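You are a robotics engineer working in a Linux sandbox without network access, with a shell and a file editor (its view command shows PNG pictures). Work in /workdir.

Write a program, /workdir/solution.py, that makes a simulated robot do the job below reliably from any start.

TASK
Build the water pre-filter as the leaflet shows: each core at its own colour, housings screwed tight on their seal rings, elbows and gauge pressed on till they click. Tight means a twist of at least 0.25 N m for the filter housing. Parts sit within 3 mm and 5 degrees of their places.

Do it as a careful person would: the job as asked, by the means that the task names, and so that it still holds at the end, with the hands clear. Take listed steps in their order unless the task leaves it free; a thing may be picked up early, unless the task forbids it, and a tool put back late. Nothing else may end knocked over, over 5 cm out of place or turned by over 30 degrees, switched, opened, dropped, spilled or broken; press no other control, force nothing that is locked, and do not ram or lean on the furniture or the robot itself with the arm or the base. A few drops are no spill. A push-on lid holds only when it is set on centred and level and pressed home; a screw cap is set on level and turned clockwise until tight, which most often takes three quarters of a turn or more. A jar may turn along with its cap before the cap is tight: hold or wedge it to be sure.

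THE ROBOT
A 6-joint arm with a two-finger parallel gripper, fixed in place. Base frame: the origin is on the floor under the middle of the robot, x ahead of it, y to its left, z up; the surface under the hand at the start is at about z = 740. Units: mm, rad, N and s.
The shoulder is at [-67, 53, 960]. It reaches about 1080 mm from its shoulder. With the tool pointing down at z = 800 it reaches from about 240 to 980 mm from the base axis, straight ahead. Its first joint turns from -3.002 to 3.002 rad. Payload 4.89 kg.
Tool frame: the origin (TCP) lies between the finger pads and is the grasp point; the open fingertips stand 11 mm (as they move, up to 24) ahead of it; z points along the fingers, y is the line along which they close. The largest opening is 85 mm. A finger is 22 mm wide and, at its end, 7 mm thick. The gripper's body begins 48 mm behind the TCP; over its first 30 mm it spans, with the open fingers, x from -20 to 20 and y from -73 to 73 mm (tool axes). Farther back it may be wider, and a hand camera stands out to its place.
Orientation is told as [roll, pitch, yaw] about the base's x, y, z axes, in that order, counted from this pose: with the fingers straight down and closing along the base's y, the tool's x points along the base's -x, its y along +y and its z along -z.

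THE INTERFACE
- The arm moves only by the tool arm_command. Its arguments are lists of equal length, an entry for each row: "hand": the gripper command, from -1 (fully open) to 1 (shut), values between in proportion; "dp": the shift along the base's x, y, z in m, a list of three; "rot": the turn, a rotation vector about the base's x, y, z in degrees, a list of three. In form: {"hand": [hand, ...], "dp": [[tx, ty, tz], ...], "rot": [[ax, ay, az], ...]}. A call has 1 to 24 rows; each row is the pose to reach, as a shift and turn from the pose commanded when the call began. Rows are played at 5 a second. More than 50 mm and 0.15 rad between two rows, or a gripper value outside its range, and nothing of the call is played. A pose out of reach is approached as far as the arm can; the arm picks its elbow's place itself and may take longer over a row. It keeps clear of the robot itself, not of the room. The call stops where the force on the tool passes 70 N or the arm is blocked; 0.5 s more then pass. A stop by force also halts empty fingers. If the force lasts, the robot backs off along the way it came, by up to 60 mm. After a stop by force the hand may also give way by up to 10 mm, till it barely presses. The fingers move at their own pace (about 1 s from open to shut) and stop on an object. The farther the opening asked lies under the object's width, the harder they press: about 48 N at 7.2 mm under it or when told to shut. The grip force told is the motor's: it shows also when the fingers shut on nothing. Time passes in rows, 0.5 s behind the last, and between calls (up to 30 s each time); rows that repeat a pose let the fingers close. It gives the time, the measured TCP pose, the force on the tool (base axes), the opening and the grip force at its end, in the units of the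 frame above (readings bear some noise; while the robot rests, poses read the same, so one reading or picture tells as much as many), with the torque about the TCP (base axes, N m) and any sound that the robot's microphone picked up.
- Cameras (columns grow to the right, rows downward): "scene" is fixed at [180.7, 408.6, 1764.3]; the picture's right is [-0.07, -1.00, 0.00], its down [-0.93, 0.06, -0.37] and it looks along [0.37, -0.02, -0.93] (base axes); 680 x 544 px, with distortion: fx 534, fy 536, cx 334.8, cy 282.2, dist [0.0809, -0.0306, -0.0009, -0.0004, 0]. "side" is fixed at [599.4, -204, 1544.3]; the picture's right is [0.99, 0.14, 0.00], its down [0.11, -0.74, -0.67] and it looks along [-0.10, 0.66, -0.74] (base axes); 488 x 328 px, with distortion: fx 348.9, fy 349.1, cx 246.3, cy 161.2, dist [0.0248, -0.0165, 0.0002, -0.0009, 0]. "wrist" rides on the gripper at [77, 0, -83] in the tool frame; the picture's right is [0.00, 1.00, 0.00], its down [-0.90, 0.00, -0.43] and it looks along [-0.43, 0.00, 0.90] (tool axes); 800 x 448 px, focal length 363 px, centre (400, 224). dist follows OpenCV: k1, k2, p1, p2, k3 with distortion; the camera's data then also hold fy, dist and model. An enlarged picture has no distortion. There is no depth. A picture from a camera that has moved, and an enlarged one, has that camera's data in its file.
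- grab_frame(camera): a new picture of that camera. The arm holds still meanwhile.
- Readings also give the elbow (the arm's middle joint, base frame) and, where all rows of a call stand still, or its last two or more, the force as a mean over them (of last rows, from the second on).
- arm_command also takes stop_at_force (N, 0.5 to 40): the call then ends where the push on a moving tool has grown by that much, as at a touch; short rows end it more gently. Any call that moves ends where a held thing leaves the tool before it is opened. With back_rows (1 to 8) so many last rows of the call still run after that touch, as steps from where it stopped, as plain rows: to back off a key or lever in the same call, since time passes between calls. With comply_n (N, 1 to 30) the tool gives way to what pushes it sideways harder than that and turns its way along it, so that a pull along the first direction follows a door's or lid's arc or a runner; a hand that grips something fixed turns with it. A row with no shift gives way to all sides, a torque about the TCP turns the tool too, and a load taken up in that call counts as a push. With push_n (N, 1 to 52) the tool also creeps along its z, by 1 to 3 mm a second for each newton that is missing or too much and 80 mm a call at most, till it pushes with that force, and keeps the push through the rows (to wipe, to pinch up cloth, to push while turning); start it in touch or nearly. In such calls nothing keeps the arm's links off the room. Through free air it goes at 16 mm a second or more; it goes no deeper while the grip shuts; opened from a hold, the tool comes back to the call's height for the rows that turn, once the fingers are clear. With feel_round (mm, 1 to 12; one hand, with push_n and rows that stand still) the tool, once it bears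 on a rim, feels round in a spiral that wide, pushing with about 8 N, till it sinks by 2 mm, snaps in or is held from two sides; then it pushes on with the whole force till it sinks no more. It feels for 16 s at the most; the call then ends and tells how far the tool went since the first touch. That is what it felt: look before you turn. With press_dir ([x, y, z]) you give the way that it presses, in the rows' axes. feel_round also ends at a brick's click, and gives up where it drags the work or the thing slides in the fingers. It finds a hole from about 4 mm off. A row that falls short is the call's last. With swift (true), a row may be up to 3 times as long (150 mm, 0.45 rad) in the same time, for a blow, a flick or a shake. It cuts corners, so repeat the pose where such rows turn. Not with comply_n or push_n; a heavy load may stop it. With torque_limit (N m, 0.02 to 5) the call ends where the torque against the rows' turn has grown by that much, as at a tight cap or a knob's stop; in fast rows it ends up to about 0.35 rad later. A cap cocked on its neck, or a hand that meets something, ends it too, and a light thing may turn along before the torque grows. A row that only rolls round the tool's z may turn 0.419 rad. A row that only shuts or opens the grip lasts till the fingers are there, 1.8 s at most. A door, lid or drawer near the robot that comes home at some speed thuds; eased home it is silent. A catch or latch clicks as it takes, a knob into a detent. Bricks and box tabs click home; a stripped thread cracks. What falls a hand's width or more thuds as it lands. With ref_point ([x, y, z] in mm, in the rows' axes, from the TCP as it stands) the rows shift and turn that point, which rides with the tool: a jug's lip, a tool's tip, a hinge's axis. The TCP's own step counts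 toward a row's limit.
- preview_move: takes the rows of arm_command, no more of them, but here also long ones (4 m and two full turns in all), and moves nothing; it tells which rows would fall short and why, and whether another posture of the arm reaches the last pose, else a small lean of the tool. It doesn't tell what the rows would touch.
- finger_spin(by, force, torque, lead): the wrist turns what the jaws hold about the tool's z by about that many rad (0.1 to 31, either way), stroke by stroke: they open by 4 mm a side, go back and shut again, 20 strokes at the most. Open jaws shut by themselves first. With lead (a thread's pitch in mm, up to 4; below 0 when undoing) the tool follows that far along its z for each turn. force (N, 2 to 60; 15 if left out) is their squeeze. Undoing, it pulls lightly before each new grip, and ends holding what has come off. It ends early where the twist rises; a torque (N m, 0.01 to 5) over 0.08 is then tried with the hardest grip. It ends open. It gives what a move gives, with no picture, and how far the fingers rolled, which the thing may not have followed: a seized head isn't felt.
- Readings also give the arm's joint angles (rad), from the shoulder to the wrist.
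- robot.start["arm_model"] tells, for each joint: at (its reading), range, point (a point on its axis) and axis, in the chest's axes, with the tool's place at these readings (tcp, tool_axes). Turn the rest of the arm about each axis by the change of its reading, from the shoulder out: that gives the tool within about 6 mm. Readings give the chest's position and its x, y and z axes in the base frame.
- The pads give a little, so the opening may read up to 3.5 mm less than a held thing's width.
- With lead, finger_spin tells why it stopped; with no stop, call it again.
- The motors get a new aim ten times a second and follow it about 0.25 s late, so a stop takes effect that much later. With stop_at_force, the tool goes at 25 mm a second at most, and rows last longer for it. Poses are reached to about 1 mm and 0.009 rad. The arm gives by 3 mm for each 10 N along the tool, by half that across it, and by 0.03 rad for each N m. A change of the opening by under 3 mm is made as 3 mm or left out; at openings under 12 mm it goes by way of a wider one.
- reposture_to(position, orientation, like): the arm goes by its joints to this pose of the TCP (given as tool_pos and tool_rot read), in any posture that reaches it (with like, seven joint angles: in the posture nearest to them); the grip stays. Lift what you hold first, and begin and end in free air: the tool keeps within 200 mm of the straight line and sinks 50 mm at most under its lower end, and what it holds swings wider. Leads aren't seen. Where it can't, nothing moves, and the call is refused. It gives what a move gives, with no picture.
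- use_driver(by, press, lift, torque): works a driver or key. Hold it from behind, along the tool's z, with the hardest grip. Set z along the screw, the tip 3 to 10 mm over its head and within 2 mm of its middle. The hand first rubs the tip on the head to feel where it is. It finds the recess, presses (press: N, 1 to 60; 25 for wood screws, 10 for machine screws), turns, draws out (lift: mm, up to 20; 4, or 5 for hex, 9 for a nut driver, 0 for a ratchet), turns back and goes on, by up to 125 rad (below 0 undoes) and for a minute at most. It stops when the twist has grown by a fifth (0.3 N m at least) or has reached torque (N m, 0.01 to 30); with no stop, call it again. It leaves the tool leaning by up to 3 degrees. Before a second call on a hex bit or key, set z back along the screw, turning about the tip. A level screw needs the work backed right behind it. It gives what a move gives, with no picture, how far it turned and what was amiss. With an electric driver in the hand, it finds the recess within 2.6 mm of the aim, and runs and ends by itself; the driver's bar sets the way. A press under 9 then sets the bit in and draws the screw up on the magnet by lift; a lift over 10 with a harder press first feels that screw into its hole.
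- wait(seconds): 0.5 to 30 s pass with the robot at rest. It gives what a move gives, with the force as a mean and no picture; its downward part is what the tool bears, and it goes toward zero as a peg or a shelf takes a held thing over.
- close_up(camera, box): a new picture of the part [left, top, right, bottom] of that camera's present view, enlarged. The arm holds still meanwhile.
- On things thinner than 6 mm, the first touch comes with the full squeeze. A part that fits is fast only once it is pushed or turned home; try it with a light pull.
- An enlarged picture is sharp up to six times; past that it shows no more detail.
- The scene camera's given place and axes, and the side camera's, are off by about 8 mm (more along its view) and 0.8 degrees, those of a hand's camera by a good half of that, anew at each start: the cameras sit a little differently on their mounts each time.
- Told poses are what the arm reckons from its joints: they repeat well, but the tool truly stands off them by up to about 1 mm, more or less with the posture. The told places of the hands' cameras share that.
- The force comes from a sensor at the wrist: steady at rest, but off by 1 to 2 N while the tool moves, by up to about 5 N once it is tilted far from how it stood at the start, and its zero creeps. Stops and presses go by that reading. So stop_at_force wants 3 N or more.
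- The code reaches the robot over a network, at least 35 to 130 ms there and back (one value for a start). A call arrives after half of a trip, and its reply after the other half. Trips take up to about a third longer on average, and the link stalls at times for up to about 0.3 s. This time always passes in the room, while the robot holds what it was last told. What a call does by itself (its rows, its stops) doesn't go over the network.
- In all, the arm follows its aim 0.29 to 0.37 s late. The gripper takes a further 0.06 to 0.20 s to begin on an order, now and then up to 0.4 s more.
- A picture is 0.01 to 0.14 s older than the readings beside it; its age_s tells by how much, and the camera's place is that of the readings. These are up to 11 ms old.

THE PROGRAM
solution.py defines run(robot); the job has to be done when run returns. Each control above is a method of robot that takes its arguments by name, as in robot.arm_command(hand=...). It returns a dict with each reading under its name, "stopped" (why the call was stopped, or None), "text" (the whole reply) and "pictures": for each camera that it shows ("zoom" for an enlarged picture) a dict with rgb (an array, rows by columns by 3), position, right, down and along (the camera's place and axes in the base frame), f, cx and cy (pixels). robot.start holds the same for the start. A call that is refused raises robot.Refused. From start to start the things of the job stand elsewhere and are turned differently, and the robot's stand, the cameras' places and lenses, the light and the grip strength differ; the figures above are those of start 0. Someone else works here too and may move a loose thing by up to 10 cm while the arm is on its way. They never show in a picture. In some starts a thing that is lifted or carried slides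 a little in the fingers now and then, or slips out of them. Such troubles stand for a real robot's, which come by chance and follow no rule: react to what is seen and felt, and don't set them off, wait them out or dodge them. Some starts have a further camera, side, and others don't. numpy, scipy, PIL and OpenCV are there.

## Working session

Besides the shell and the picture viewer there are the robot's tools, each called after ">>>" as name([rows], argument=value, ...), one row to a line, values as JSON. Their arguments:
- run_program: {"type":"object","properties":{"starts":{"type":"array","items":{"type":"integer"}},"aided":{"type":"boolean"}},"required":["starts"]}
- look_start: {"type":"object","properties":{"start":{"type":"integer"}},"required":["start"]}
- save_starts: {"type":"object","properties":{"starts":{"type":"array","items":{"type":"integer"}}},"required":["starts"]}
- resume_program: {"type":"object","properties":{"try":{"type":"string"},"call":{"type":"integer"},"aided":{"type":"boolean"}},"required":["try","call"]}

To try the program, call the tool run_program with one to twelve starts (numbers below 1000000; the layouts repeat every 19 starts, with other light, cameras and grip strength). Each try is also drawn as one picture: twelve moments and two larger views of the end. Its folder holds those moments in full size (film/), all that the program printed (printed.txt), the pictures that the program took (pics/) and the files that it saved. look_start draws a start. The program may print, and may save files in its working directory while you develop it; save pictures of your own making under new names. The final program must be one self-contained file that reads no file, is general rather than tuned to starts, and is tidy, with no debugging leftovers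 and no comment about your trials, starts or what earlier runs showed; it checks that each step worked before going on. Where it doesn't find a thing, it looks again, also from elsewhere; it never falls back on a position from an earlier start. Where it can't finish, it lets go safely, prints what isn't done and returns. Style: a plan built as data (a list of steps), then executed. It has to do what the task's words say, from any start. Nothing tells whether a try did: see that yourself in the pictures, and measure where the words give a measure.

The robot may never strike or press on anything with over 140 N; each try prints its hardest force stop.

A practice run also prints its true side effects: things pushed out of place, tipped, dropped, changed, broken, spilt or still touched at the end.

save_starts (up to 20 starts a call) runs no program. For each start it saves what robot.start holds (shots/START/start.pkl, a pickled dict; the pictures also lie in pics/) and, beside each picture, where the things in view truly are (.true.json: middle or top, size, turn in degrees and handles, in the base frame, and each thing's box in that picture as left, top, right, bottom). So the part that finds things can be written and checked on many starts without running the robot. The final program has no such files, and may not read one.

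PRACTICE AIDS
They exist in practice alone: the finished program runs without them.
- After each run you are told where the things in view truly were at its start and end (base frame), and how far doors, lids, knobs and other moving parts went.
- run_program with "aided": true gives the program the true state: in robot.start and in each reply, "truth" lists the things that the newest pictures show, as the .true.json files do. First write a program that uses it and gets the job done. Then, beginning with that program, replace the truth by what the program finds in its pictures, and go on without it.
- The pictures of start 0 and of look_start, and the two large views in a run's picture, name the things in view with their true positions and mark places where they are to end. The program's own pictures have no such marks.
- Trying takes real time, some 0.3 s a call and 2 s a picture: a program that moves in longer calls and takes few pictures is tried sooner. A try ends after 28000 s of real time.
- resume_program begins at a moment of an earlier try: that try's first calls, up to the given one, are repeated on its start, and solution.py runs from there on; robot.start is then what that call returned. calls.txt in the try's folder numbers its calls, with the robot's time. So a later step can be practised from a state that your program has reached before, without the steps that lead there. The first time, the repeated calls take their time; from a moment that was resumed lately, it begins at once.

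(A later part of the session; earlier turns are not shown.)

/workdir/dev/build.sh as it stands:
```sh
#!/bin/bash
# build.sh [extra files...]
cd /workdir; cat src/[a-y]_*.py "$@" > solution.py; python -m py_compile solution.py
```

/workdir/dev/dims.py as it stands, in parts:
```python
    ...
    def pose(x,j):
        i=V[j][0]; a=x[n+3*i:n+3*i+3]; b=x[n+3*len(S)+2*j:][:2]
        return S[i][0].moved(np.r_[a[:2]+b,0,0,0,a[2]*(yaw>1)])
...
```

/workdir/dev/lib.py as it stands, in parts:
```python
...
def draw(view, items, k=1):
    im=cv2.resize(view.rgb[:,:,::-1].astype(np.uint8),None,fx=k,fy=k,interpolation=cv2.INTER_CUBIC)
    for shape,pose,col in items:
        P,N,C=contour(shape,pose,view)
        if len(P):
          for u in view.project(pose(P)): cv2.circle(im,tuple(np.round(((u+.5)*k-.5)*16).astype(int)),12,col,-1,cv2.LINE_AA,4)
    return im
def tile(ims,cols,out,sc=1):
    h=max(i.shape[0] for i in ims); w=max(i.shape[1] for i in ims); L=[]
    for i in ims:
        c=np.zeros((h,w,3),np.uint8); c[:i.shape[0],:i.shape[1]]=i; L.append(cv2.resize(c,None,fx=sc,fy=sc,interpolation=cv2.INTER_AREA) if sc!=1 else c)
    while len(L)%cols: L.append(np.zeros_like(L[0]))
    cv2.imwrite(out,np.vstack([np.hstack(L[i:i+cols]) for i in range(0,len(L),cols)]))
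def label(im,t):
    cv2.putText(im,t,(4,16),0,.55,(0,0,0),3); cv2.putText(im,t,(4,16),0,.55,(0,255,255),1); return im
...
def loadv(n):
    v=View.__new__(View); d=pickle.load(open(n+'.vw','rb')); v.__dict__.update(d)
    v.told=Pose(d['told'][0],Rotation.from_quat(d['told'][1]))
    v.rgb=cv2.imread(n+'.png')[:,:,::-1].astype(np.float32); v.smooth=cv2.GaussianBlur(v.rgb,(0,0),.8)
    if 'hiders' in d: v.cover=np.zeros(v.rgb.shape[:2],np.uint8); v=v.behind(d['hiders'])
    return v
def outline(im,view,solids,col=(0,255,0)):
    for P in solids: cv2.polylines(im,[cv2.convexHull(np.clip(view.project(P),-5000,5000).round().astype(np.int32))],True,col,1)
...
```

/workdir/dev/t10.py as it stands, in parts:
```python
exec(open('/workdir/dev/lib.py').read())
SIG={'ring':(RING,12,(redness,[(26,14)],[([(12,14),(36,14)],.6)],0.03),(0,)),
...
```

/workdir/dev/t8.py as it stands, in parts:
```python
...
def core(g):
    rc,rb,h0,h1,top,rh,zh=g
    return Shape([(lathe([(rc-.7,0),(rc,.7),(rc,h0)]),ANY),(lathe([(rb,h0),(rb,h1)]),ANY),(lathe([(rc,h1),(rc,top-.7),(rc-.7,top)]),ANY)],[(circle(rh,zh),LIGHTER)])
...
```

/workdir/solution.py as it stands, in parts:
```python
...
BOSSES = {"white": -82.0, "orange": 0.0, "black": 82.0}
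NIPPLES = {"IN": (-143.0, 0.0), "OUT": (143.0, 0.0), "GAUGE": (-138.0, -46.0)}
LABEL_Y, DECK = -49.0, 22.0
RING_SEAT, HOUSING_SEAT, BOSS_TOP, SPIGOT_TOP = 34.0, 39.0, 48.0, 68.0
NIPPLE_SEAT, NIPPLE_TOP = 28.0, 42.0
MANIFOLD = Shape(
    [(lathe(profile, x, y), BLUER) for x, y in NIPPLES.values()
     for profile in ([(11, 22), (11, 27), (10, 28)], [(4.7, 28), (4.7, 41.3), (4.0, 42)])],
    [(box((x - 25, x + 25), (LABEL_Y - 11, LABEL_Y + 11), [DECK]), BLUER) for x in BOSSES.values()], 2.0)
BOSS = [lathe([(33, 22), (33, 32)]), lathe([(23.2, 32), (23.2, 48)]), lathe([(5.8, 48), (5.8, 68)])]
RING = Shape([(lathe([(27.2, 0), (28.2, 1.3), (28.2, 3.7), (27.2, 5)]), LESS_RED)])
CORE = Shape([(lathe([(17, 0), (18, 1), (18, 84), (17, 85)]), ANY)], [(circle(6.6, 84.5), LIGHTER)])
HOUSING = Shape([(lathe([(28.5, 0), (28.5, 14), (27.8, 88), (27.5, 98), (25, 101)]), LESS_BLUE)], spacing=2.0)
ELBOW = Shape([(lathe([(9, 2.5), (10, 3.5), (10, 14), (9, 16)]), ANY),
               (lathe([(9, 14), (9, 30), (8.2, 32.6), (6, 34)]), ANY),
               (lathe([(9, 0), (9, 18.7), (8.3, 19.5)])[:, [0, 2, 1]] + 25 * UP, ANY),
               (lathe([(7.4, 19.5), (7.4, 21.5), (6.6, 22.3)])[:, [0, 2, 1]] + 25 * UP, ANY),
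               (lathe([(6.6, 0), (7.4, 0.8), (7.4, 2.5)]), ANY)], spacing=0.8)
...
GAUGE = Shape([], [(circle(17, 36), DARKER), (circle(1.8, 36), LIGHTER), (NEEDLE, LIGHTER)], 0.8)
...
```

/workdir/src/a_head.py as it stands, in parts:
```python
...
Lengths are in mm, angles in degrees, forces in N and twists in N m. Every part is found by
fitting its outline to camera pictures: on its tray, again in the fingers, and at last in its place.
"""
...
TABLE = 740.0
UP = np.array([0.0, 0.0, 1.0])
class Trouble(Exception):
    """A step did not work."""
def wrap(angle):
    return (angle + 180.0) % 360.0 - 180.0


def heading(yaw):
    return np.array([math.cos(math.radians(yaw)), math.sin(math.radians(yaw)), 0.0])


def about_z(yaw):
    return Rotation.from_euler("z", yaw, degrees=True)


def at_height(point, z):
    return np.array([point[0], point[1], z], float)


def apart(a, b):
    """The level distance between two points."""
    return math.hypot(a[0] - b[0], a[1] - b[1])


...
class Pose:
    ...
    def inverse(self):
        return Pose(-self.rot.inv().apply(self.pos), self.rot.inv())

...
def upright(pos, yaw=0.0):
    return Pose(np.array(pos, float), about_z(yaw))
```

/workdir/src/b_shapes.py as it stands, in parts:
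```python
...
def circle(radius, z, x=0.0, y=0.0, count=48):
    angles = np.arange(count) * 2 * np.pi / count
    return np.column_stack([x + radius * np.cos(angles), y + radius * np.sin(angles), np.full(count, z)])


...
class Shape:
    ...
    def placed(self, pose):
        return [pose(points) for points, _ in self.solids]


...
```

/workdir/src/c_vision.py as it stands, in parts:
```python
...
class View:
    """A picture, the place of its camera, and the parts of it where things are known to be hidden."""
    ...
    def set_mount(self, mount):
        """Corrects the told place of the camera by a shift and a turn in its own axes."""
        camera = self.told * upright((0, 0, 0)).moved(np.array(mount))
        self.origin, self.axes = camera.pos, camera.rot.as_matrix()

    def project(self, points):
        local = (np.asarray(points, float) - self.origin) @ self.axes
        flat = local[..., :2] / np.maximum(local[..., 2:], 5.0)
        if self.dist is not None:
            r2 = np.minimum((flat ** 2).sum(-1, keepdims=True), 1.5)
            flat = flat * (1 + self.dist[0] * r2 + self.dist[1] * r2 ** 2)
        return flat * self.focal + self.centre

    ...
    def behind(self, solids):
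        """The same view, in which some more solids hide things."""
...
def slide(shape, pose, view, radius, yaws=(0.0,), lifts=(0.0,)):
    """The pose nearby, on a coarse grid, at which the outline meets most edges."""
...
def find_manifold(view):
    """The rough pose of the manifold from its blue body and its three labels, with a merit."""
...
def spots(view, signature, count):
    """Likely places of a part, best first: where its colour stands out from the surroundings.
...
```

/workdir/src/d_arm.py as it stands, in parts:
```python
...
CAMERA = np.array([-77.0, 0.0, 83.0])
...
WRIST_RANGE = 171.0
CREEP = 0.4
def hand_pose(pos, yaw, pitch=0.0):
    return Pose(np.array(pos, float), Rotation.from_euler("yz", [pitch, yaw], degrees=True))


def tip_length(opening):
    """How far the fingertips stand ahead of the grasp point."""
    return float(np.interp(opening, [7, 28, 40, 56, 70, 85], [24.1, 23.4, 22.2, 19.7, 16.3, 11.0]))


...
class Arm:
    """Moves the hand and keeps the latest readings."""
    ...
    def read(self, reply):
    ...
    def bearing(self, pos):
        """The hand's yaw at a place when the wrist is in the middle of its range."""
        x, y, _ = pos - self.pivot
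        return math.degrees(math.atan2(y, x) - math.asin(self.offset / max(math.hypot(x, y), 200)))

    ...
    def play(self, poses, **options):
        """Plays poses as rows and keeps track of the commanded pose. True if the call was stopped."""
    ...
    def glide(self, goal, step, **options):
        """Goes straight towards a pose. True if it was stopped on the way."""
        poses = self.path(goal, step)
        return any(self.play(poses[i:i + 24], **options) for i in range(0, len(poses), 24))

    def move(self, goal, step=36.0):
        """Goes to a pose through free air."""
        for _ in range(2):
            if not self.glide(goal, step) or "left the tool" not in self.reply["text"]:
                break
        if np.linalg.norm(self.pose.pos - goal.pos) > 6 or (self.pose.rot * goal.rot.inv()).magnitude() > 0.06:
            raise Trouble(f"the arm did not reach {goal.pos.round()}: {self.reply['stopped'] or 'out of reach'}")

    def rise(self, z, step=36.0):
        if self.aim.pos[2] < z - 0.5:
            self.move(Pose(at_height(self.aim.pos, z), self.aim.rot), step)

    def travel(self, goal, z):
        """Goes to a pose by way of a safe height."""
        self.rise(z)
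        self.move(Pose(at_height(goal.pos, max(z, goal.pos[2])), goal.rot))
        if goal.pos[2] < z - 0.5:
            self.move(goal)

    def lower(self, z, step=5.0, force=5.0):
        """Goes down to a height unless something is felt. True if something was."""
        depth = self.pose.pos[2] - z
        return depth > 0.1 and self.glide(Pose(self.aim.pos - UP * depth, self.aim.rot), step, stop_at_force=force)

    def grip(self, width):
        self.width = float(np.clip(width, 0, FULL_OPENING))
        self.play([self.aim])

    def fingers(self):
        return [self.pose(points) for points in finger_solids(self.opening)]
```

```bash
cd /workdir && cat > src/e_cell.py <<'E'


# ---------------------------------------------------------------------------- looking

# How far a fitted pose may stray from what is expected: shifts along and turns about x, y, z.
LEVEL = (12, 12, 0.5, 0.1, 0.1, 5)
STANDING = (5, 5, 2, 0.5, 0.5, 10)
IN_FINGERS = (2, 2, 2, 2, 2, 6)


class Eyes:
    """Takes pictures, finds parts in them and keeps track of the manifold."""

    def __init__(self, robot, arm):
        self.robot, self.arm = robot, arm
        self.lens = View(robot.start["pictures"]["wrist"])
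        self.camera = arm.pose.inverse() * self.lens.told
        self.mount = np.zeros(6)
        self.manifold = None
        self.mounted = [points + [x, 0, 0] for x in BOSSES.values() for points in BOSS]

    def look(self, at=None):
        """A picture from the wrist, enlarged around some points if they are given."""
        if at is None:
            picture = self.robot.grab_frame(camera="wrist")["pictures"]["wrist"]
        else:
            self.lens.told = self.arm.pose * self.camera
            self.lens.set_mount(self.mount)
            pixels, size = self.lens.project(at), self.lens.size
            half = size / 2 * np.clip((np.ptp(pixels, axis=0) / size).max(), 0.17, 1)
            middle = np.clip((pixels.min(0) + pixels.max(0)) / 2, half, size - half)
            frame = [int(round(edge)) for edge in (*(middle - half), *(middle + half))]
            picture = self.robot.close_up(camera="wrist", box=frame)["pictures"]["zoom"]
        view = View(picture, self.mount)
        self.arm.pose = view.told * self.camera.inverse()
        return view.behind(self.arm.fingers())

    def look_at(self, shape, pose, margin):
        points = pose(shape.points[::7])
        return self.look(np.vstack([points + shift for shift in circle(margin + 3, 0, count=4)]))

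    def behind_mounted(self, view, manifold):
        return view.behind([manifold(points) for points in self.mounted])

    def match_manifold(self, view, guess, radius):
        """Updates the place of the manifold if it is seen near a guess."""
        view = self.behind_mounted(view, guess)
        place, support = fit(MANIFOLD, slide(MANIFOLD, guess, view, radius, (0, -2, 2, -4, 4)), [view], LEVEL)
        if support > 0.65:
            self.manifold = upright(at_height(place.pos, TABLE), place.yaw)
        return support > 0.65

    def follow_manifold(self, view):
        if not self.match_manifold(view, self.manifold, 5):
            merit, rough = find_manifold(view)
            if merit < 0.4 or not self.match_manifold(view, rough, 14):
                raise Trouble("the manifold is not to be seen")

    def calibrate(self):
        """Finds how the wrist camera truly sits, from views of the manifold with the wrist turned."""
        for _ in range(3):
            views, places = [], []
            for wrist, z in ((-135, 210), (-45, 135), (45, 210), (135, 135)):
                middle = self.manifold((0, -35, DECK))
                yaw = self.arm.bearing(middle) + wrist
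                ahead = -CAMERA[0] - 0.3 * (z + CAMERA[2] - DECK)
                self.arm.travel(hand_pose(at_height(middle + ahead * heading(yaw), TABLE + z), yaw), TABLE + z)
                view = self.look()
                merit, rough = find_manifold(view)
                if merit < 0.4:
                    break
                view = self.behind_mounted(view, rough)
                rough = slide(MANIFOLD, rough, view, 14, (-4, -2, 0, 2, 4), range(-18, 19, 6))
                place, support = fit(MANIFOLD, rough, [view], (12, 12, 12, 1, 1, 5), (5, 2.5, 1.2, 1))
                if support > 0.5:
                    self.manifold = upright(at_height(place.pos, TABLE), place.yaw)
                    views.append(view)
                    places.append(place.pos)
            if len(views) < 4:
                continue
            origin = self.manifold.pos
            turns = np.vstack([np.hstack([np.eye(3)[:, :2], -view.axes]) for view in views])
            guess = np.linalg.lstsq(turns, (np.array(places) - origin).ravel(), rcond=None)[0]
            mount = self.mount + np.append(guess[2:], np.zeros(3))
            for view in views:
                view.set_mount(mount)
            start = upright(origin + at_height(guess, 0), self.manifold.yaw)
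            place, support = fit(MANIFOLD, start, views, (12, 12, 0.01, 0.01, 0.01, 5), (4, 2, 1, 1), mount)
            if support > 0.8:
                self.mount, self.manifold = mount, place
                return
        raise Trouble("the wrist camera could not be calibrated on the manifold")

    def recognise(self, step, guess, radius, yaws=(0.0,)):
        """The pose of a step's part if it stands near a guess, else None."""
        kind = step.kind
        view = self.look_at(kind.shape, guess, radius)
        part, support = fit(kind.shape, slide(kind.shape, guess, view, radius, yaws), [view], STANDING)
        if support > kind.support and (step.colour is None or core_colour(view, part) == step.colour):
            return part
        return None

    def in_fingers(self, kind, guess):
        """The pose of a held part, or None if it is not seen."""
        view = self.look_at(kind.shape, guess, 6)
        part, support = fit(kind.shape, guess, [view], IN_FINGERS)
        return part if support > kind.support - 0.1 else None


def core_colour(view, core):
    """The colour of a core's side, judged against its white cap."""
    towards = core.inverse()(view.origin)
    facing = math.degrees(math.atan2(towards[1], towards[0]))
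    side = [17.4 * heading(facing + turn) + UP * z for turn in (-30, -10, 10, 30) for z in (25, 40, 55)]
    ratio = (view.colour(core(side)) + 5) / (view.colour(core(circle(12, 85))) + 5)
    return "orange" if ratio[2] < 0.55 * ratio[0] else "black" if ratio.mean() < 0.45 else "white"
E
cat > src/f_job.py <<'E'


# ---------------------------------------------------------------------------- parts and steps

@dataclass
class Kind:
    """How one kind of part is found and held."""
    shape: Shape
    signature: tuple    # what makes it stand out in a picture, see spots()
    rest: float         # the height of its foot on its tray
    support: float      # the share of its outline that has to be seen
    opening: float      # of the fingers before the grip
    width: float        # of the part in the fingers
    squeeze: float      # the opening asked for in the grip
    depth: float        # how far the fingertips reach down from its top
    aside: float = 0.0  # from its axis to the grasp point, along the closing line
    yaws: tuple = (0,)  # the turns at which to look for it


RINGS = Kind(RING, (redness, [(26, 14)], [([(12, 14), (36, 14)], 0.6)], 0.03),
             rest=12, support=0.7, opening=18, width=6, squeeze=0, depth=4, aside=24.8)
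CORES = Kind(CORE, (whiteness, [(10, 89), (14, 89)], [([(2, 89)], 0.5), ([(25, 89)], 0.6)], 0.04),
             rest=4, support=0.7, opening=56, width=36, squeeze=32, depth=30)
HOUSINGS = Kind(HOUSING, (tint, [(18, 15), (18, 50), (18, 90)], [([(38, 15), (38, 90)], 0.55), ([(70, 50)], 0.75)], 0.02),
                rest=4, support=0.45, opening=76, width=56, squeeze=50, depth=24)
ELBOWS = Kind(ELBOW, (whiteness, [(5, 30)], [([(26, 30)], 0.85)], 0.1),
              rest=4, support=0.75, opening=45, width=28, squeeze=0, depth=15, aside=5, yaws=range(0, 360, 12))
GAUGES = Kind(GAUGE, (whiteness, [(7, 40), (12, 40)], [([(24, 40)], 0.85)], 0.1),
              rest=4, support=0.65, opening=55, width=38, squeeze=0, depth=15, yaws=range(0, 360, 4))


@dataclass
class Step:
    """One part and its place. Turns are counted from the manifold's own yaw."""
    name: str
    kind: Kind
    place: tuple        # x and y on the manifold
    seat: float         # the height of its foot when it is home
    put_on: object      # the method of Builder that puts it there
    hand_turns: tuple   # the hand's turns at which it has room there, the best first
    colour: str = None


# ---------------------------------------------------------------------------- building

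CLEAR = TABLE + 160.0
SURVEY_HEIGHT = TABLE + 340.0
# Places to look from, as azimuth and radius relative to the manifold.
VIEWPOINTS = ((24, 70), (-24, 70), (22, -60), (-22, -60), (0, -120), (36, 20), (-32, -20), (24, 170), (-22, 150))


class Builder:
    """Fetches the parts and puts them on the manifold."""

    def __init__(self, robot):
        self.robot = robot
        self.arm = Arm(robot)
        self.eyes = Eyes(robot, self.arm)
        self.viewpoints = list(VIEWPOINTS)
        self.crowd = []
        self.held = None
        self.hand_turn = 0.0

    def prepare(self):
        views = [View(picture) for picture in self.robot.start["pictures"].values()]
        merit, self.eyes.manifold = max((find_manifold(view) for view in views), key=lambda found: found[0])
        self.eyes.calibrate()

    def do(self, step):
        self.pick(step, self.find(step))
        step.put_on(self, step)
        self.eyes.mounted += step.kind.shape.placed(upright((*step.place, step.seat)))
        self.clear()

    def clear(self):
        self.arm.rise(CLEAR + tip_length(self.arm.opening))

    def target(self, step, height):
        return self.eyes.manifold((*step.place, height))

    # ------------------------------------------------------------------------ fetching

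    def on_manifold(self, point):
        x, y, _ = self.eyes.manifold.inverse()(point)
        return abs(x) < 165 and abs(y + 11) < 60

    def find(self, step):
        """Looks for the part from one viewpoint after another."""
        kind, middle = step.kind, self.eyes.manifold.pos
        for viewpoint in list(self.viewpoints):
            azimuth = math.degrees(math.atan2(middle[1], middle[0])) + viewpoint[0]
            place = heading(azimuth) * min(apart(middle, (0, 0)) + viewpoint[1], 860)
            self.arm.travel(hand_pose(at_height(place, SURVEY_HEIGHT), azimuth), SURVEY_HEIGHT)
            view = self.eyes.behind_mounted(self.eyes.look(), self.eyes.manifold)
            found = [spot for spot in spots(view, kind.signature, 8) if not self.on_manifold(spot)]
            for spot in found[:5]:
                part = self.eyes.recognise(step, upright(at_height(spot, TABLE + kind.rest)), 12, kind.yaws)
                if part is not None:
                    self.viewpoints.sort(key=lambda other: other != viewpoint)
                    self.crowd = [other for other in found[:3] + spots(view, CORES.signature, 3)
                                  if apart(other, part.pos) > 30]
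                    return part
        raise Trouble("the part was not found")

    def grasps(self, step, part):
        """Possible grasps of a part, as the hand's pose and its later turn over the manifold."""
        kind = step.kind
        z = part.pos[2] + kind.shape.height - kind.depth + tip_length(kind.width)
        if kind is ELBOWS:
            for turn in step.hand_turns:
                skew = math.radians(abs(wrap(2 * turn)) / 2)
                aside = (19 * math.cos(skew) + 8.5 * math.sin(skew) - 9) / 2 * np.sign(math.cos(math.radians(turn)))
                yaw = part.yaw + turn
                yield hand_pose(at_height(part.pos + aside * heading(yaw + 90), z), yaw), turn
        elif kind is GAUGES:
            for turn in step.hand_turns:
                yield hand_pose(at_height(part.pos, z), part.yaw + turn), turn
        else:
            yaws = self.arm.bearing(part.pos) + np.arange(-120, 121, 15)
            others = self.crowd + [self.eyes.manifold((x, 0, 0)) for x in BOSSES.values()]

            def room(yaw):
                near = [part.pos + along * heading(yaw) for along in (-80, 60)]
                gap = min(apart(point, other) for point in near for other in others)
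                return min(gap, 90) - 0.1 * abs(yaw - yaws.mean())

            yaw = max(yaws, key=room)
            for turn in step.hand_turns:
                yield hand_pose(at_height(part.pos + kind.aside * heading(yaw + 90), z), yaw), turn

    def grasp(self, step, part):
        """The first grasp at which the wrist is within its range, here and over the manifold."""
        for hand, turn in self.grasps(step, part):
            there = hand_pose(self.target(step, 0), self.eyes.manifold.yaw + turn)
            if max(abs(self.arm.wrist(hand)), abs(self.arm.wrist(there))) < WRIST_RANGE - 4:
                return hand, turn
        raise Trouble("the wrist cannot turn as far as the part needs")

    def pick(self, step, part):
        arm, kind = self.arm, step.kind
        arm.width = kind.opening
        hand, self.hand_turn = self.grasp(step, part)
        grasp = upright(part.pos, part.yaw).inverse() * hand
        arm.travel(Pose(at_height(hand.pos, CLEAR + 25), hand.rot), CLEAR + 25)
        for above in (kind.depth + 15, 0):
            seen = self.eyes.recognise(step, part, 8)
            if seen is None:
                raise Trouble("the part is no longer where it was")
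            part = upright(seen.pos, seen.yaw if len(kind.yaws) > 1 else part.yaw)
            hand = part * grasp
            arm.move(Pose(at_height(hand.pos, arm.aim.pos[2]), hand.rot))
            if arm.lower(hand.pos[2] + above):
                raise Trouble("the fingers met something on their way down")
        arm.grip(kind.squeeze)
        self.held = arm.pose.inverse() * part
        self.check_grip(kind)
        arm.rise(arm.aim.pos[2] + 15, 5)
        arm.rise(CLEAR - self.held.pos[2])
        self.check_held(kind)

    def check_grip(self, kind):
        if abs(self.arm.opening - kind.width) > 3.5 or self.arm.squeeze < 3:
            raise Trouble("the part is not in the fingers")

    def check_held(self, kind):
        """Sees how the part sits in the fingers now."""
        self.check_grip(kind)
        part = self.eyes.in_fingers(kind, self.arm.pose * self.held)
        if part is None:
            raise Trouble("the part is not seen in the fingers")
        self.held = self.arm.pose.inverse() * part

    # ------------------------------------------------------------------------ placing

    def foot(self):
        """The height of the held part's foot above the table."""
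        return (self.arm.pose * self.held).pos[2] - TABLE

    def hand_over(self, step, height):
        """The hand's pose that holds the part upright over its place."""
        turn = self.hand_turn + self.held.yaw if len(step.kind.yaws) == 1 else 0.0
        held = self.held if self.held.tilt > 1.5 else upright(self.held.pos, self.held.yaw)
        return upright(self.target(step, height), self.eyes.manifold.yaw + turn) * held.inverse()

    def present(self, step, height):
        """Brings the part over its place with its foot at a height, and sees that it is there."""
        arm = self.arm
        for _ in range(4):
            goal = self.hand_over(step, height)
            arm.move(Pose(at_height(goal.pos, max(arm.aim.pos[2], goal.pos[2])), goal.rot))
            if arm.lower(goal.pos[2]):
                raise Trouble("the part met something on its way down")
            self.check_held(step.kind)
            self.eyes.follow_manifold(self.eyes.look().behind(step.kind.shape.placed(arm.pose * self.held)))
            goal = self.hand_over(step, height)
            if np.linalg.norm(goal.pos - arm.pose.pos) < 4:
                arm.centre(goal)
                return
        raise Trouble("the part could not be brought over its place")

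    def sink(self, height, step=CREEP, force=4.0):
        """Lowers the held part until its foot is at a height. True if it met something before."""
        return self.arm.lower(self.arm.pose.pos[2] + height - self.foot(), step, force)

    def release(self, opening):
        self.arm.grip(opening)
        self.arm.aim = Pose(at_height(self.arm.aim.pos, self.arm.pose.pos[2]), self.arm.aim.rot)
        self.held = None

    def put_ring(self, step):
        self.present(step, CLEAR - TABLE)
        self.present(step, BOSS_TOP + 7)
        self.sink(BOSS_TOP - 0.5)
        self.release(10)
        self.arm.rise(self.arm.aim.pos[2] + 45, 10)
        view = self.eyes.look_at(RING, upright(self.target(step, step.seat)), 8)
        ring, support = fit(RING, upright(self.target(step, step.seat)),
                            [view.behind([self.eyes.manifold(BOSS[1] + [*step.place, 0])])], (2, 2, 8, 5, 5, 0.1), (5, 2.5, 1.2, 0.7))
        print("ring", ring.pos - self.target(step, step.seat), ring.tilt, support)

    def put_core(self, step):
        self.present(step, CLEAR - TABLE)
        self.present(step, SPIGOT_TOP + 7)
        stuck = self.sink(SPIGOT_TOP + 2, 2) or self.sink(SPIGOT_TOP - 4) or self.sink(step.seat + 2, 1)
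        if stuck or not self.sink(step.seat - 4):
            raise Trouble("the core did not go onto its spigot")
        print("core foot", self.foot())
        self.release(50)

    def put_housing(self, step):
        arm = self.arm
        self.present(step, CLEAR - TABLE)
        self.present(step, BOSS_TOP + 8)
        if not self.sink(BOSS_TOP - 5):
            raise Trouble("the housing did not meet its thread")
        print("housing foot", self.foot())
        drop = -self.held.pos[2]
        for _ in range(12):
            room = arm.wrist(arm.aim) + WRIST_RANGE
            height = arm.pose.pos[2] - TABLE - drop
            pace = 20 if height > step.seat + 2.5 else 6
            count = min(int(room / pace), 24, max(int((height - step.seat - 1.5) * 6), 3) if pace == 20 else 24)
            if count < 2:
                arm.grip(68)
                middle = at_height(self.target(step, 0), arm.pose.pos[2])
                arm.aim = Pose(at_height(arm.aim.pos, middle[2]), arm.aim.rot)
                arm.move(hand_pose(middle, arm.bearing(middle) + WRIST_RANGE))
                arm.grip(HOUSINGS.squeeze)
                continue
            stopped = arm.play([Pose(arm.aim.pos, about_z(-pace * i) * arm.aim.rot) for i in range(1, count + 1)],
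                               push_n=8, torque_limit=0.3)
            print("screw", pace, count, arm.pose.pos[2] - TABLE - drop, arm.twist, arm.reply["stopped"])
            if stopped:
                break
        for _ in range(12):
            if arm.twist > 0.5:
                break
            arm.play([Pose(arm.aim.pos, about_z(-0.5) * arm.aim.rot)] * 3)
            print("tighten", arm.twist, arm.pose.yaw, arm.aim.yaw)
        self.release(68)

    def put_fitting(self, step):
        self.present(step, CLEAR - TABLE)
        self.present(step, NIPPLE_TOP + 9)
E
cat > src/g_plan.py <<'E'


# ---------------------------------------------------------------------------- the plan

LABEL_SIDE = (90, 70, 110)
PLAN = (
    [Step(f"seal ring at the {colour} label", RINGS, (x, 0), RING_SEAT, Builder.put_ring, LABEL_SIDE)
     for colour, x in BOSSES.items()]
    + [Step(f"{colour} core", CORES, (x, 0), BOSS_TOP, Builder.put_core, LABEL_SIDE, colour)
       for colour, x in BOSSES.items()]
    + [Step(f"housing over the {colour} core", HOUSINGS, (x, 0), HOUSING_SEAT, Builder.put_housing, LABEL_SIDE)
       for colour, x in BOSSES.items()]
    + [Step("elbow at IN", ELBOWS, NIPPLES["IN"], NIPPLE_SEAT, Builder.put_fitting, (0, 20, -20)),
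       Step("elbow at OUT", ELBOWS, NIPPLES["OUT"], NIPPLE_SEAT, Builder.put_fitting, (180, 160, 200)),
       Step("pressure gauge", GAUGES, NIPPLES["GAUGE"], NIPPLE_SEAT, Builder.put_fitting, (65, 85, 45))])


def run(robot):
    builder = Builder(robot)
    builder.prepare()
    for step in PLAN:
        builder.do(step)
E
python - <<'E'
s=open('/workdir/src/d_arm.py').read()
s=s.replace('''    def grip(self''','''    def centre(self, goal, tolerance=0.4):
        """Brings the measured pose over a goal close by, keeping its height."""
        self.glide(Pose(at_height(goal.pos, self.aim.pos[2]), goal.rot), 2.0)
        for _ in range(3):
            miss = at_height(goal.pos - self.pose.pos, 0)
            if np.linalg.norm(miss) < tolerance:
                break
            self.play([Pose(self.aim.pos + 0.7 * miss, self.aim.rot)] * 2)

    def grip(self''')
open('/workdir/src/d_arm.py','w').write(s)
E
cat > dev/x_dbg.py <<'E'


# ======== DEV ONLY
import pickle, builtins, traceback, sys, time
_log = open('log.txt', 'w', buffering=1)
def say(*a): builtins.print(*a); print(*a)
def print(*a): builtins.print(*[round(x, 2) if isinstance(x, float) else x for x in a], file=_log)
np.set_printoptions(precision=2, suppress=True, linewidth=170)
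_N = [0]; _B = [None]; _calls = [0]
def keep(name, view, extra=None):
    cv2.imwrite(name + '.png', view.rgb[:, :, ::-1].astype(np.uint8))
    d = {k: v for k, v in view.__dict__.items() if k not in ('rgb', 'smooth', 'told', 'cover')}
    d['told'] = (view.told.pos, view.told.rot.as_quat()); d['extra'] = extra; d['cov'] = np.packbits(view.cover)
    pickle.dump(d, open(name + '.vw', 'wb'))
_fit = fit
def fit(shape, pose, views, slack, *a, **k):
    P, s = _fit(shape, pose, views, slack, *a, **k)
    nm = ([n for n, v in globals().items() if v is shape and n.isupper()] + ['X'])[0]; _N[0] += 1
    name = f'f{_N[0]:03d}_{nm}'
    print(f'   {name} {sys._getframe(1).f_code.co_name} sup {s:.2f}', P.pos, 'd', P.pos - pose.pos, f'yaw {P.yaw:.1f} tilt {P.tilt:.1f}')
    keep(name, views[-1], (pose.pos, pose.rot.as_quat(), P.pos, P.rot.as_quat(), s, slack))
    return P, s
_ch = Builder.check_held
def _check_held(self, kind):
    _ch(self, kind); print('  held', self.held.pos, self.held.rot.as_euler('xyz', degrees=True), 'op', self.arm.opening, self.arm.squeeze)
Builder.check_held = _check_held
_do = Builder.do
def _do2(self, step):
    _B[0] = self; print('==', step.name, 't', self.arm.reply['clock'], 'call', _calls[0]); _do(self, step)
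Builder.do = _do2
_T = Trouble.__init__
def _T2(self, *a): _T(self, *a); print('!! TROUBLE', a, 'call', _calls[0])
Trouble.__init__ = _T2
class Spy:
    def __init__(s, r): s.r = r; s.start = r.start; s.Refused = r.Refused; s.last = None
    def __getattr__(s, n):
        def f(**k):
            o = getattr(s.r, n)(**k); _calls[0] += 1
            if o.get('pictures') and o.get('truth'): s.last = o.get('truth')
            if o.get('stopped') or o.get('heard'):
                print('  #', _calls[0], str(o.get('stopped'))[:70], 'heard', o.get('heard'), o.get('tool_pos'), 'F', o.get('ft_force'), 'op', o.get('opening'))
            return o
        return f
_run = run
def run(robot):
    try: (globals().get('xrun') or _run)(Spy(robot))
    except Exception: say(traceback.format_exc()[-900:])
E
python - <<'E'
s=open('/workdir/dev/lib.py').read()
s=s.replace("    return v\n","    if 'cov' in d: v.cover=np.unpackbits(d['cov'])[:v.rgb.shape[0]*v.rgb.shape[1]].reshape(v.rgb.shape[:2])\n    return v\n")
open('/workdir/dev/lib.py','w').write(s)
E
cat > dev/ov.py <<'E'
# ov.py run n n n ... : overlays of logged fits
exec(open('/workdir/dev/lib.py').read())
r=sorted(glob.glob(f'/workdir/runs/{sys.argv[1]}*'))[-1]; ims=[]
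for n in sys.argv[2:]:
    f=glob.glob(f'{r}/f{int(n):03d}_*.vw')[0]; v=loadv(f[:-3]); e=v.extra; nm=f.split('/')[-1][5:-3]
    im=draw(v,[(globals()[nm],Pose(e[2],Rotation.from_quat(e[3])),(0,255,255))]) if nm!='X' else draw(v,[])
    ims.append(label(im,f'{n} {nm} {e[4]:.2f}'))
tile(ims,min(3,len(ims)),'/workdir/v/a.png',.66 if len(ims)>2 else 1)
E
cat > dev/x_a.py <<'E'
def xrun(robot):
    b = Builder(robot); b.prepare()
    for step in PLAN[:9]: b.do(step)
E
dev/build.sh dev/x_dbg.py dev/x_a.py
```

```text
(no output)
```

>>> run_program(starts=[17,7])

```text
start 17: the program ran to its end; ended at 220 s after 136 calls; force stops 1, the hardest at 70 N; side effects: pf core1 is still touched; picture: runs/015_start17/film.png
truly, at the start (base frame, mm): filter manifold middle [355.0, 500.0, 774.0], turned -120.0 degrees; seal ring middle [100.0, 800.0, 754.0], turned -50.0 degrees; white filter core middle [192.0, 878.0, 786.0], turned -50.0 degrees; seal ring middle [149.0, 743.0, 754.0], turned -50.0 degrees; orange filter core middle [240.0, 821.0, 786.0], turned -50.0 degrees; seal ring middle [198.0, 686.0, 754.0], turned -50.0 degrees; black filter core middle [289.0, 764.0, 786.0], turned -50.0 degrees; filter housing middle [608.0, 417.0, 794.0], turned -45.0 degrees; filter housing middle [714.0, 417.0, 794.0], turned -45.0 degrees; filter housing middle [714.0, 311.0, 794.0], turned -45.0 degrees; elbow fitting middle [611.0, 293.0, 761.0], turned -45.0 degrees; elbow fitting middle [654.0, 251.0, 761.0], turned -45.0 degrees; pressure gauge middle [560.0, 348.0, 762.0], turned -45.0 degrees; filter housing tray middle [679.0, 382.0, 748.0], turned -45.0 degrees
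truly, at the end (base frame, mm): filter manifold middle [355.0, 500.0, 774.0], turned -120.0 degrees; seal ring middle [365.0, 495.0, 776.0], turned -151.0 degrees; white filter core middle [192.0, 877.0, 934.0], turned -50.0 degrees; seal ring middle [406.0, 566.0, 776.0], turned -148.0 degrees; orange filter core middle [240.0, 821.0, 786.0], turned -50.0 degrees; seal ring middle [324.0, 423.0, 776.0], turned -177.0 degrees; black filter core middle [289.0, 764.0, 786.0], turned -50.0 degrees; filter housing middle [608.0, 417.0, 794.0], turned -45.0 degrees; filter housing middle [714.0, 417.0, 794.0], turned -45.0 degrees; filter housing middle [714.0, 311.0, 794.0], turned -45.0 degrees; elbow fitting middle [611.0, 293.0, 761.0], turned -45.0 degrees; elbow fitting middle [654.0, 251.0, 761.0], turned -45.0 degrees; pressure gauge middle [560.0, 348.0, 762.0], turned -45.0 degrees; filter core tray middle [225.0, 808.0, 748.0], turned -50.0 degrees
          ~~~~^^^^^^
  File "solution.py", line 987, in _do2
    _B[0] = self; print('==', step.name, 't', self.arm.reply['clock'], 'call', _calls[0]); _do(self, step)
                                                                                           ~~~^^^^^^^^^^^^
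  File "solution.py", line 742, in do
    self.pick(step, self.find(step))
    ~~~~~~~~~^^^^^^^^^^^^^^^^^^^^^^^
  File "solution.py", line 830, in pick
    arm.rise(CLEAR - self.held.pos[2])
    ~~~~~~~~^^^^^^^^^^^^^^^^^^^^^^^^^^
  File "solution.py", line 527, in rise
    self.move(Pose(at_height(self.aim.pos, z), self.aim.rot), step)
    ~~~~~~~~~^^^^^^^^^^^^^^^^^^^^^^^^^^^^^^^^^^^^^^^^^^^^^^^^^^^^^^
  File "solution.py", line 523, in move
    raise Trouble(f"the arm did not reach {goal.pos.round()}: {self.reply['stopped'] or 'out of reach'}")
<run_path>.Trouble: the arm did not reach [193. 880. 978.]: out of reach

start 7: the program ran to its end; ended at 537 s after 311 calls; force stops 0; side effects: none; picture: runs/015_start7/film.png
truly, at the start (base frame, mm): filter manifold middle [415.0, 500.0, 774.0], turned -116.0 degrees; seal ring middle [143.0, 748.0, 754.0], turned -48.0 degrees; white filter core middle [232.0, 828.0, 786.0], turned -48.0 degrees; seal ring middle [193.0, 692.0, 754.0], turned -48.0 degrees; orange filter core middle [282.0, 772.0, 786.0], turned -48.0 degrees; seal ring middle [243.0, 636.0, 754.0], turned -48.0 degrees; black filter core middle [332.0, 716.0, 786.0], turned -48.0 degrees; filter housing middle [623.0, 385.0, 794.0], turned -42.0 degrees; filter housing middle [729.0, 390.0, 794.0], turned -42.0 degrees; filter housing middle [734.0, 284.0, 794.0], turned -42.0 degrees; elbow fitting middle [632.0, 261.0, 761.0], turned -42.0 degrees; elbow fitting middle [676.0, 221.0, 761.0], turned -42.0 degrees; pressure gauge middle [578.0, 314.0, 762.0], turned -42.0 degrees
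truly, at the end (base frame, mm): filter manifold middle [416.0, 500.0, 774.0], turned -116.0 degrees; seal ring middle [390.0, 422.0, 776.0], turned -146.0 degrees; white filter core middle [463.0, 568.0, 830.0], turned -129.0 degrees; seal ring middle [425.0, 495.0, 776.0], turned -147.0 degrees; orange filter core middle [425.0, 495.0, 830.0], turned -123.0 degrees; seal ring middle [462.0, 569.0, 776.0], turned -137.0 degrees; black filter core middle [390.0, 421.0, 830.0], turned -133.0 degrees; filter housing middle [644.0, 314.0, 794.0], turned -42.0 degrees; filter housing middle [729.0, 390.0, 794.0], turned -42.0 degrees; filter housing middle [462.0, 568.0, 829.0], turned -99.0 degrees; elbow fitting middle [632.0, 261.0, 761.0], turned -42.0 degrees; elbow fitting middle [676.0, 221.0, 761.0], turned -42.0 degrees; pressure gauge middle [578.0, 314.0, 762.0], turned -42.0 degrees; filter housing tray middle [695.0, 353.0, 748.0], turned -42.0 degrees; pre-filter leaflet middle [701.0, 742.0, 873.0], turned -45.0 degrees
Traceback (most recent call last):
  File "solution.py", line 1004, in run
    try: (globals().get('xrun') or _run)(Spy(robot))
         ~~~~~~~~~~~~~~~~~~~~~~~~~~~~~~~^^^^^^^^^^^^
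  File "solution.py", line 1008, in xrun
    for step in PLAN[:9]: b.do(step)
                          ~~~~^^^^^^
  File "solution.py", line 987, in _do2
    _B[0] = self; print('==', step.name, 't', self.arm.reply['clock'], 'call', _calls[0]); _do(self, step)
                                                                                           ~~~^^^^^^^^^^^^
  File "solution.py", line 742, in do
    self.pick(step, self.find(step))
    ~~~~~~~~~^^^^^^^^^^^^^^^^^^^^^^^
  File "solution.py", line 820, in pick
    raise Trouble("the part is no longer where it was")
<run_path>.Trouble: the part is no longer where it was
```

```bash
cd /workdir && cut -c1-170 runs/015_start7/log.txt | awk 'NR<45 || NR>125'; grep -n '#\|!!' runs/015_start17/log.txt; tail -5 runs/015_start17/calls.txt | cut -c1-250
```

```text
   f001_MANIFOLD calibrate sup 0.92 [421.14 486.89 732.39] d [-1.42  1.49  4.39] yaw -115.9 tilt 0.3
   f002_MANIFOLD calibrate sup 0.91 [431.89 491.11 732.19] d [-1.4  -0.44  4.19] yaw -115.8 tilt 1.0
   f003_MANIFOLD calibrate sup 0.93 [428.36 500.86 730.94] d [-0.09 -1.23  2.94] yaw -116.0 tilt 1.2
   f004_MANIFOLD calibrate sup 0.92 [418.37 496.67 731.93] d [-0.44 -1.74  3.93] yaw -115.9 tilt 0.6
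   f005_MANIFOLD calibrate sup 0.90 [425.05 494.55 740.  ] d [ 0.15  0.61 -0.  ] yaw -114.9 tilt 0.0
== seal ring at the white label t 25.4 call 9
   f006_RING recognise sup 1.00 [243.08 635.79 752.42] d [-0.33 -0.38  0.42] yaw 0.0 tilt 0.0
   f007_RING recognise sup 1.00 [242.25 635.46 752.08] d [-0.17  0.33 -0.34] yaw 0.9 tilt 0.0
   f008_RING recognise sup 1.00 [242.46 635.52 752.02] d [ 0.21  0.06 -0.06] yaw 1.1 tilt 0.0
   f009_RING in_fingers sup 0.91 [242.62 635.31 898.67] d [-0.24  0.39 -1.25] yaw 1.0 tilt 1.8
  held [  0.13 -25.57 -26.62] [ -0.66  -1.79 -61.23] op 5.9 59.3
   f010_RING in_fingers sup 0.96 [459.86 569.08 901.02] d [-0.29 -0.02  1.3 ] yaw -85.8 tilt 0.7
  held [ -0.24 -25.24 -25.75] [ -0.27  -0.99 -61.15] op 5.9 59.6
   f011_MANIFOLD match_manifold sup 0.92 [426.98 493.43 740.22] d [-0.26  0.33  0.22] yaw -114.9 tilt 0.0
   f012_RING in_fingers sup 0.98 [461.84 567.7  795.25] d [-0.21 -0.47  0.3 ] yaw -85.6 tilt 0.8
  held [ -0.53 -25.13 -25.4 ] [ -0.43  -0.86 -60.99] op 5.9 59.1
   f013_MANIFOLD match_manifold sup 0.94 [427.02 493.24 739.99] d [ 0.04  0.31 -0.01] yaw -114.9 tilt 0.0
   f014_RING put_ring sup 1.00 [460.84 568.28 774.33] d [-0.67  0.65  0.33] yaw 0.0 tilt 1.1
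ring [-0.67  0.65  0.33] 1.06 1.0
== seal ring at the orange label t 80.7 call 44
   f015_RING recognise sup 1.00 [192.23 690.53 752.72] d [ 0.39 -0.1   0.72] yaw -0.2 tilt 0.0
   f016_RING recognise sup 1.00 [192.38 691.56 752.39] d [ 0.16  0.36 -0.34] yaw -0.5 tilt 0.1
   f017_RING recognise sup 1.00 [192.41 691.51 751.96] d [ 0.03 -0.05 -0.43] yaw 0.4 tilt 0.0
   f018_RING in_fingers sup 0.94 [191.82 690.7  900.02] d [-0.32 -0.35 -0.28] yaw 0.3 tilt 0.8
  held [ -0.63 -25.44 -25.48] [ -0.55  -0.65 -67.67] op 5.9 59.3
   f019_RING in_fingers sup 0.95 [427.37 492.6  899.92] d [ 0.42 -0.46  0.15] yaw -92.5 tilt 1.1
  held [ -0.52 -25.49 -25.48] [ -0.52  -0.79 -67.65] op 5.9 58.8
   f020_MANIFOLD match_manifold sup 0.89 [425.61 493.99 740.23] d [0.06 0.02 0.23] yaw -114.9 tilt 0.1
   f021_RING in_fingers sup 0.96 [425.81 493.84 794.92] d [-0.08 -0.1   0.25] yaw -92.7 tilt 1.1
  held [ -0.7  -25.45 -25.35] [ -0.6   -0.81 -67.79] op 5.9 59.4
   f022_MANIFOLD match_manifold sup 0.90 [425.52 493.9  740.03] d [-0.09 -0.09  0.03] yaw -114.9 tilt 0.1
   f023_RING put_ring sup 1.00 [424.7  494.41 774.22] d [-0.82  0.51  0.22] yaw 0.0 tilt 1.3
ring [-0.82  0.51  0.22] 1.26 1.0
== seal ring at the black label t 135.0 call 80
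   f024_RING recognise sup 1.00 [141.41 745.46 752.77] d [0.21 0.19 0.77] yaw 0.5 tilt 0.1
   f025_RING recognise sup 1.00 [142.3  747.69 752.33] d [ 0.22  0.23 -0.44] yaw 1.0 tilt 0.1
   f026_RING recognise sup 1.00 [142.79 747.51 752.  ] d [ 0.48  0.48 -0.33] yaw 1.2 tilt 0.0
   f027_RING in_fingers sup 0.94 [143.4  747.79 899.92] d [-0.09 -0.12 -0.38] yaw 1.3 tilt 0.7
  held [  0.37 -25.44 -25.41] [ -0.42  -0.62 -72.05] op 5.9 59.0
   f028_RING in_fingers sup 0.98 [391.63 419.15 900.11] d [ 0.47 -0.3   0.12] yaw -96.9 tilt 0.9
  held [  0.47 -25.46 -25.41] [ -0.44  -0.73 -72.14] op 5.9 59.2
   f029_MANIFOLD match_manifold sup 0.90 [423.87 494.78 740.19] d [0.57 0.15 0.19] yaw -114.8 tilt 0.1
   f030_RING in_fingers sup 0.98 [389.97 419.9  795.51] d [-0.22 -0.37  0.31] yaw -97.0 tilt 1.1
  held [  0.32 -25.45 -25.3 ] [ -0.51  -0.94 -72.27] op 5.9 59.6
tighten 0.19 -107.54 -107.88
tighten 0.21 -107.72 -108.38
tighten 0.19 -108.29 -108.88
tighten 0.16 -108.52 -109.38
tighten 0.12 -109.09 -109.88
tighten 0.27 -109.78 -110.38
tighten 0.28 -110.18 -110.88
tighten 0.17 -110.98 -111.38
tighten 0.17 -111.38 -111.88
== housing over the orange core t 519.2 call 300
   f075_HOUSING recognise sup 0.30 [662.81 389.01 744.28] d [-1.05  0.14  0.28] yaw 1.5 tilt 0.1
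   f076_HOUSING recognise sup 0.54 [621.14 389.04 746.25] d [-2.73  2.16  2.25] yaw 3.1 tilt 1.2
   f077_HOUSING recognise sup 0.75 [622.38 383.57 746.35] d [-0.09 -0.13  0.1 ] yaw 7.1 tilt 0.9
   f078_HOUSING recognise sup 0.00 [615.71 380.91 746.35] d [0. 0. 0.] yaw 3.1 tilt 0.0
!! TROUBLE ('the part is no longer where it was',) call 311
Traceback (most recent call last):
  File "solution.py", line 1004, in run
    try: (globals().get('xrun') or _run)(Spy(robot))
         ~~~~~~~~~~~~~~~~~~~~~~~~~~~~~~~^^^^^^^^^^^^
  File "solution.py", line 1008, in xrun
    for step in PLAN[:9]: b.do(step)
                          ~~~~^^^^^^
  File "solution.py", line 987, in _do2
    _B[0] = self; print('==', step.name, 't', self.arm.reply['clock'], 'call', _calls[0]); _do(self, step)
                                                                                           ~~~^^^^^^^^^^^^
  File "solution.py", line 742, in do
    self.pick(step, self.find(step))
    ~~~~~~~~~^^^^^^^^^^^^^^^^^^^^^^^
  File "solution.py", line 820, in pick
    raise Trouble("the part is no longer where it was")
<run_path>.Trouble: the part is no longer where it was

46:  # 106 stopped in row 19: the force on the tool passed its limit at 70 N (the heard None [336.9, 445.0, 812.9] F [-0.3, 0.1, 1.0] op 5.9
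57:!! TROUBLE ('the arm did not reach [193. 880. 978.]: out of reach',) call 136
132 212.5 s arm_command
133 215.0 s arm_command
134 216.3 s arm_command
135 217.6 s arm_command
136 219.7 s arm_command
```

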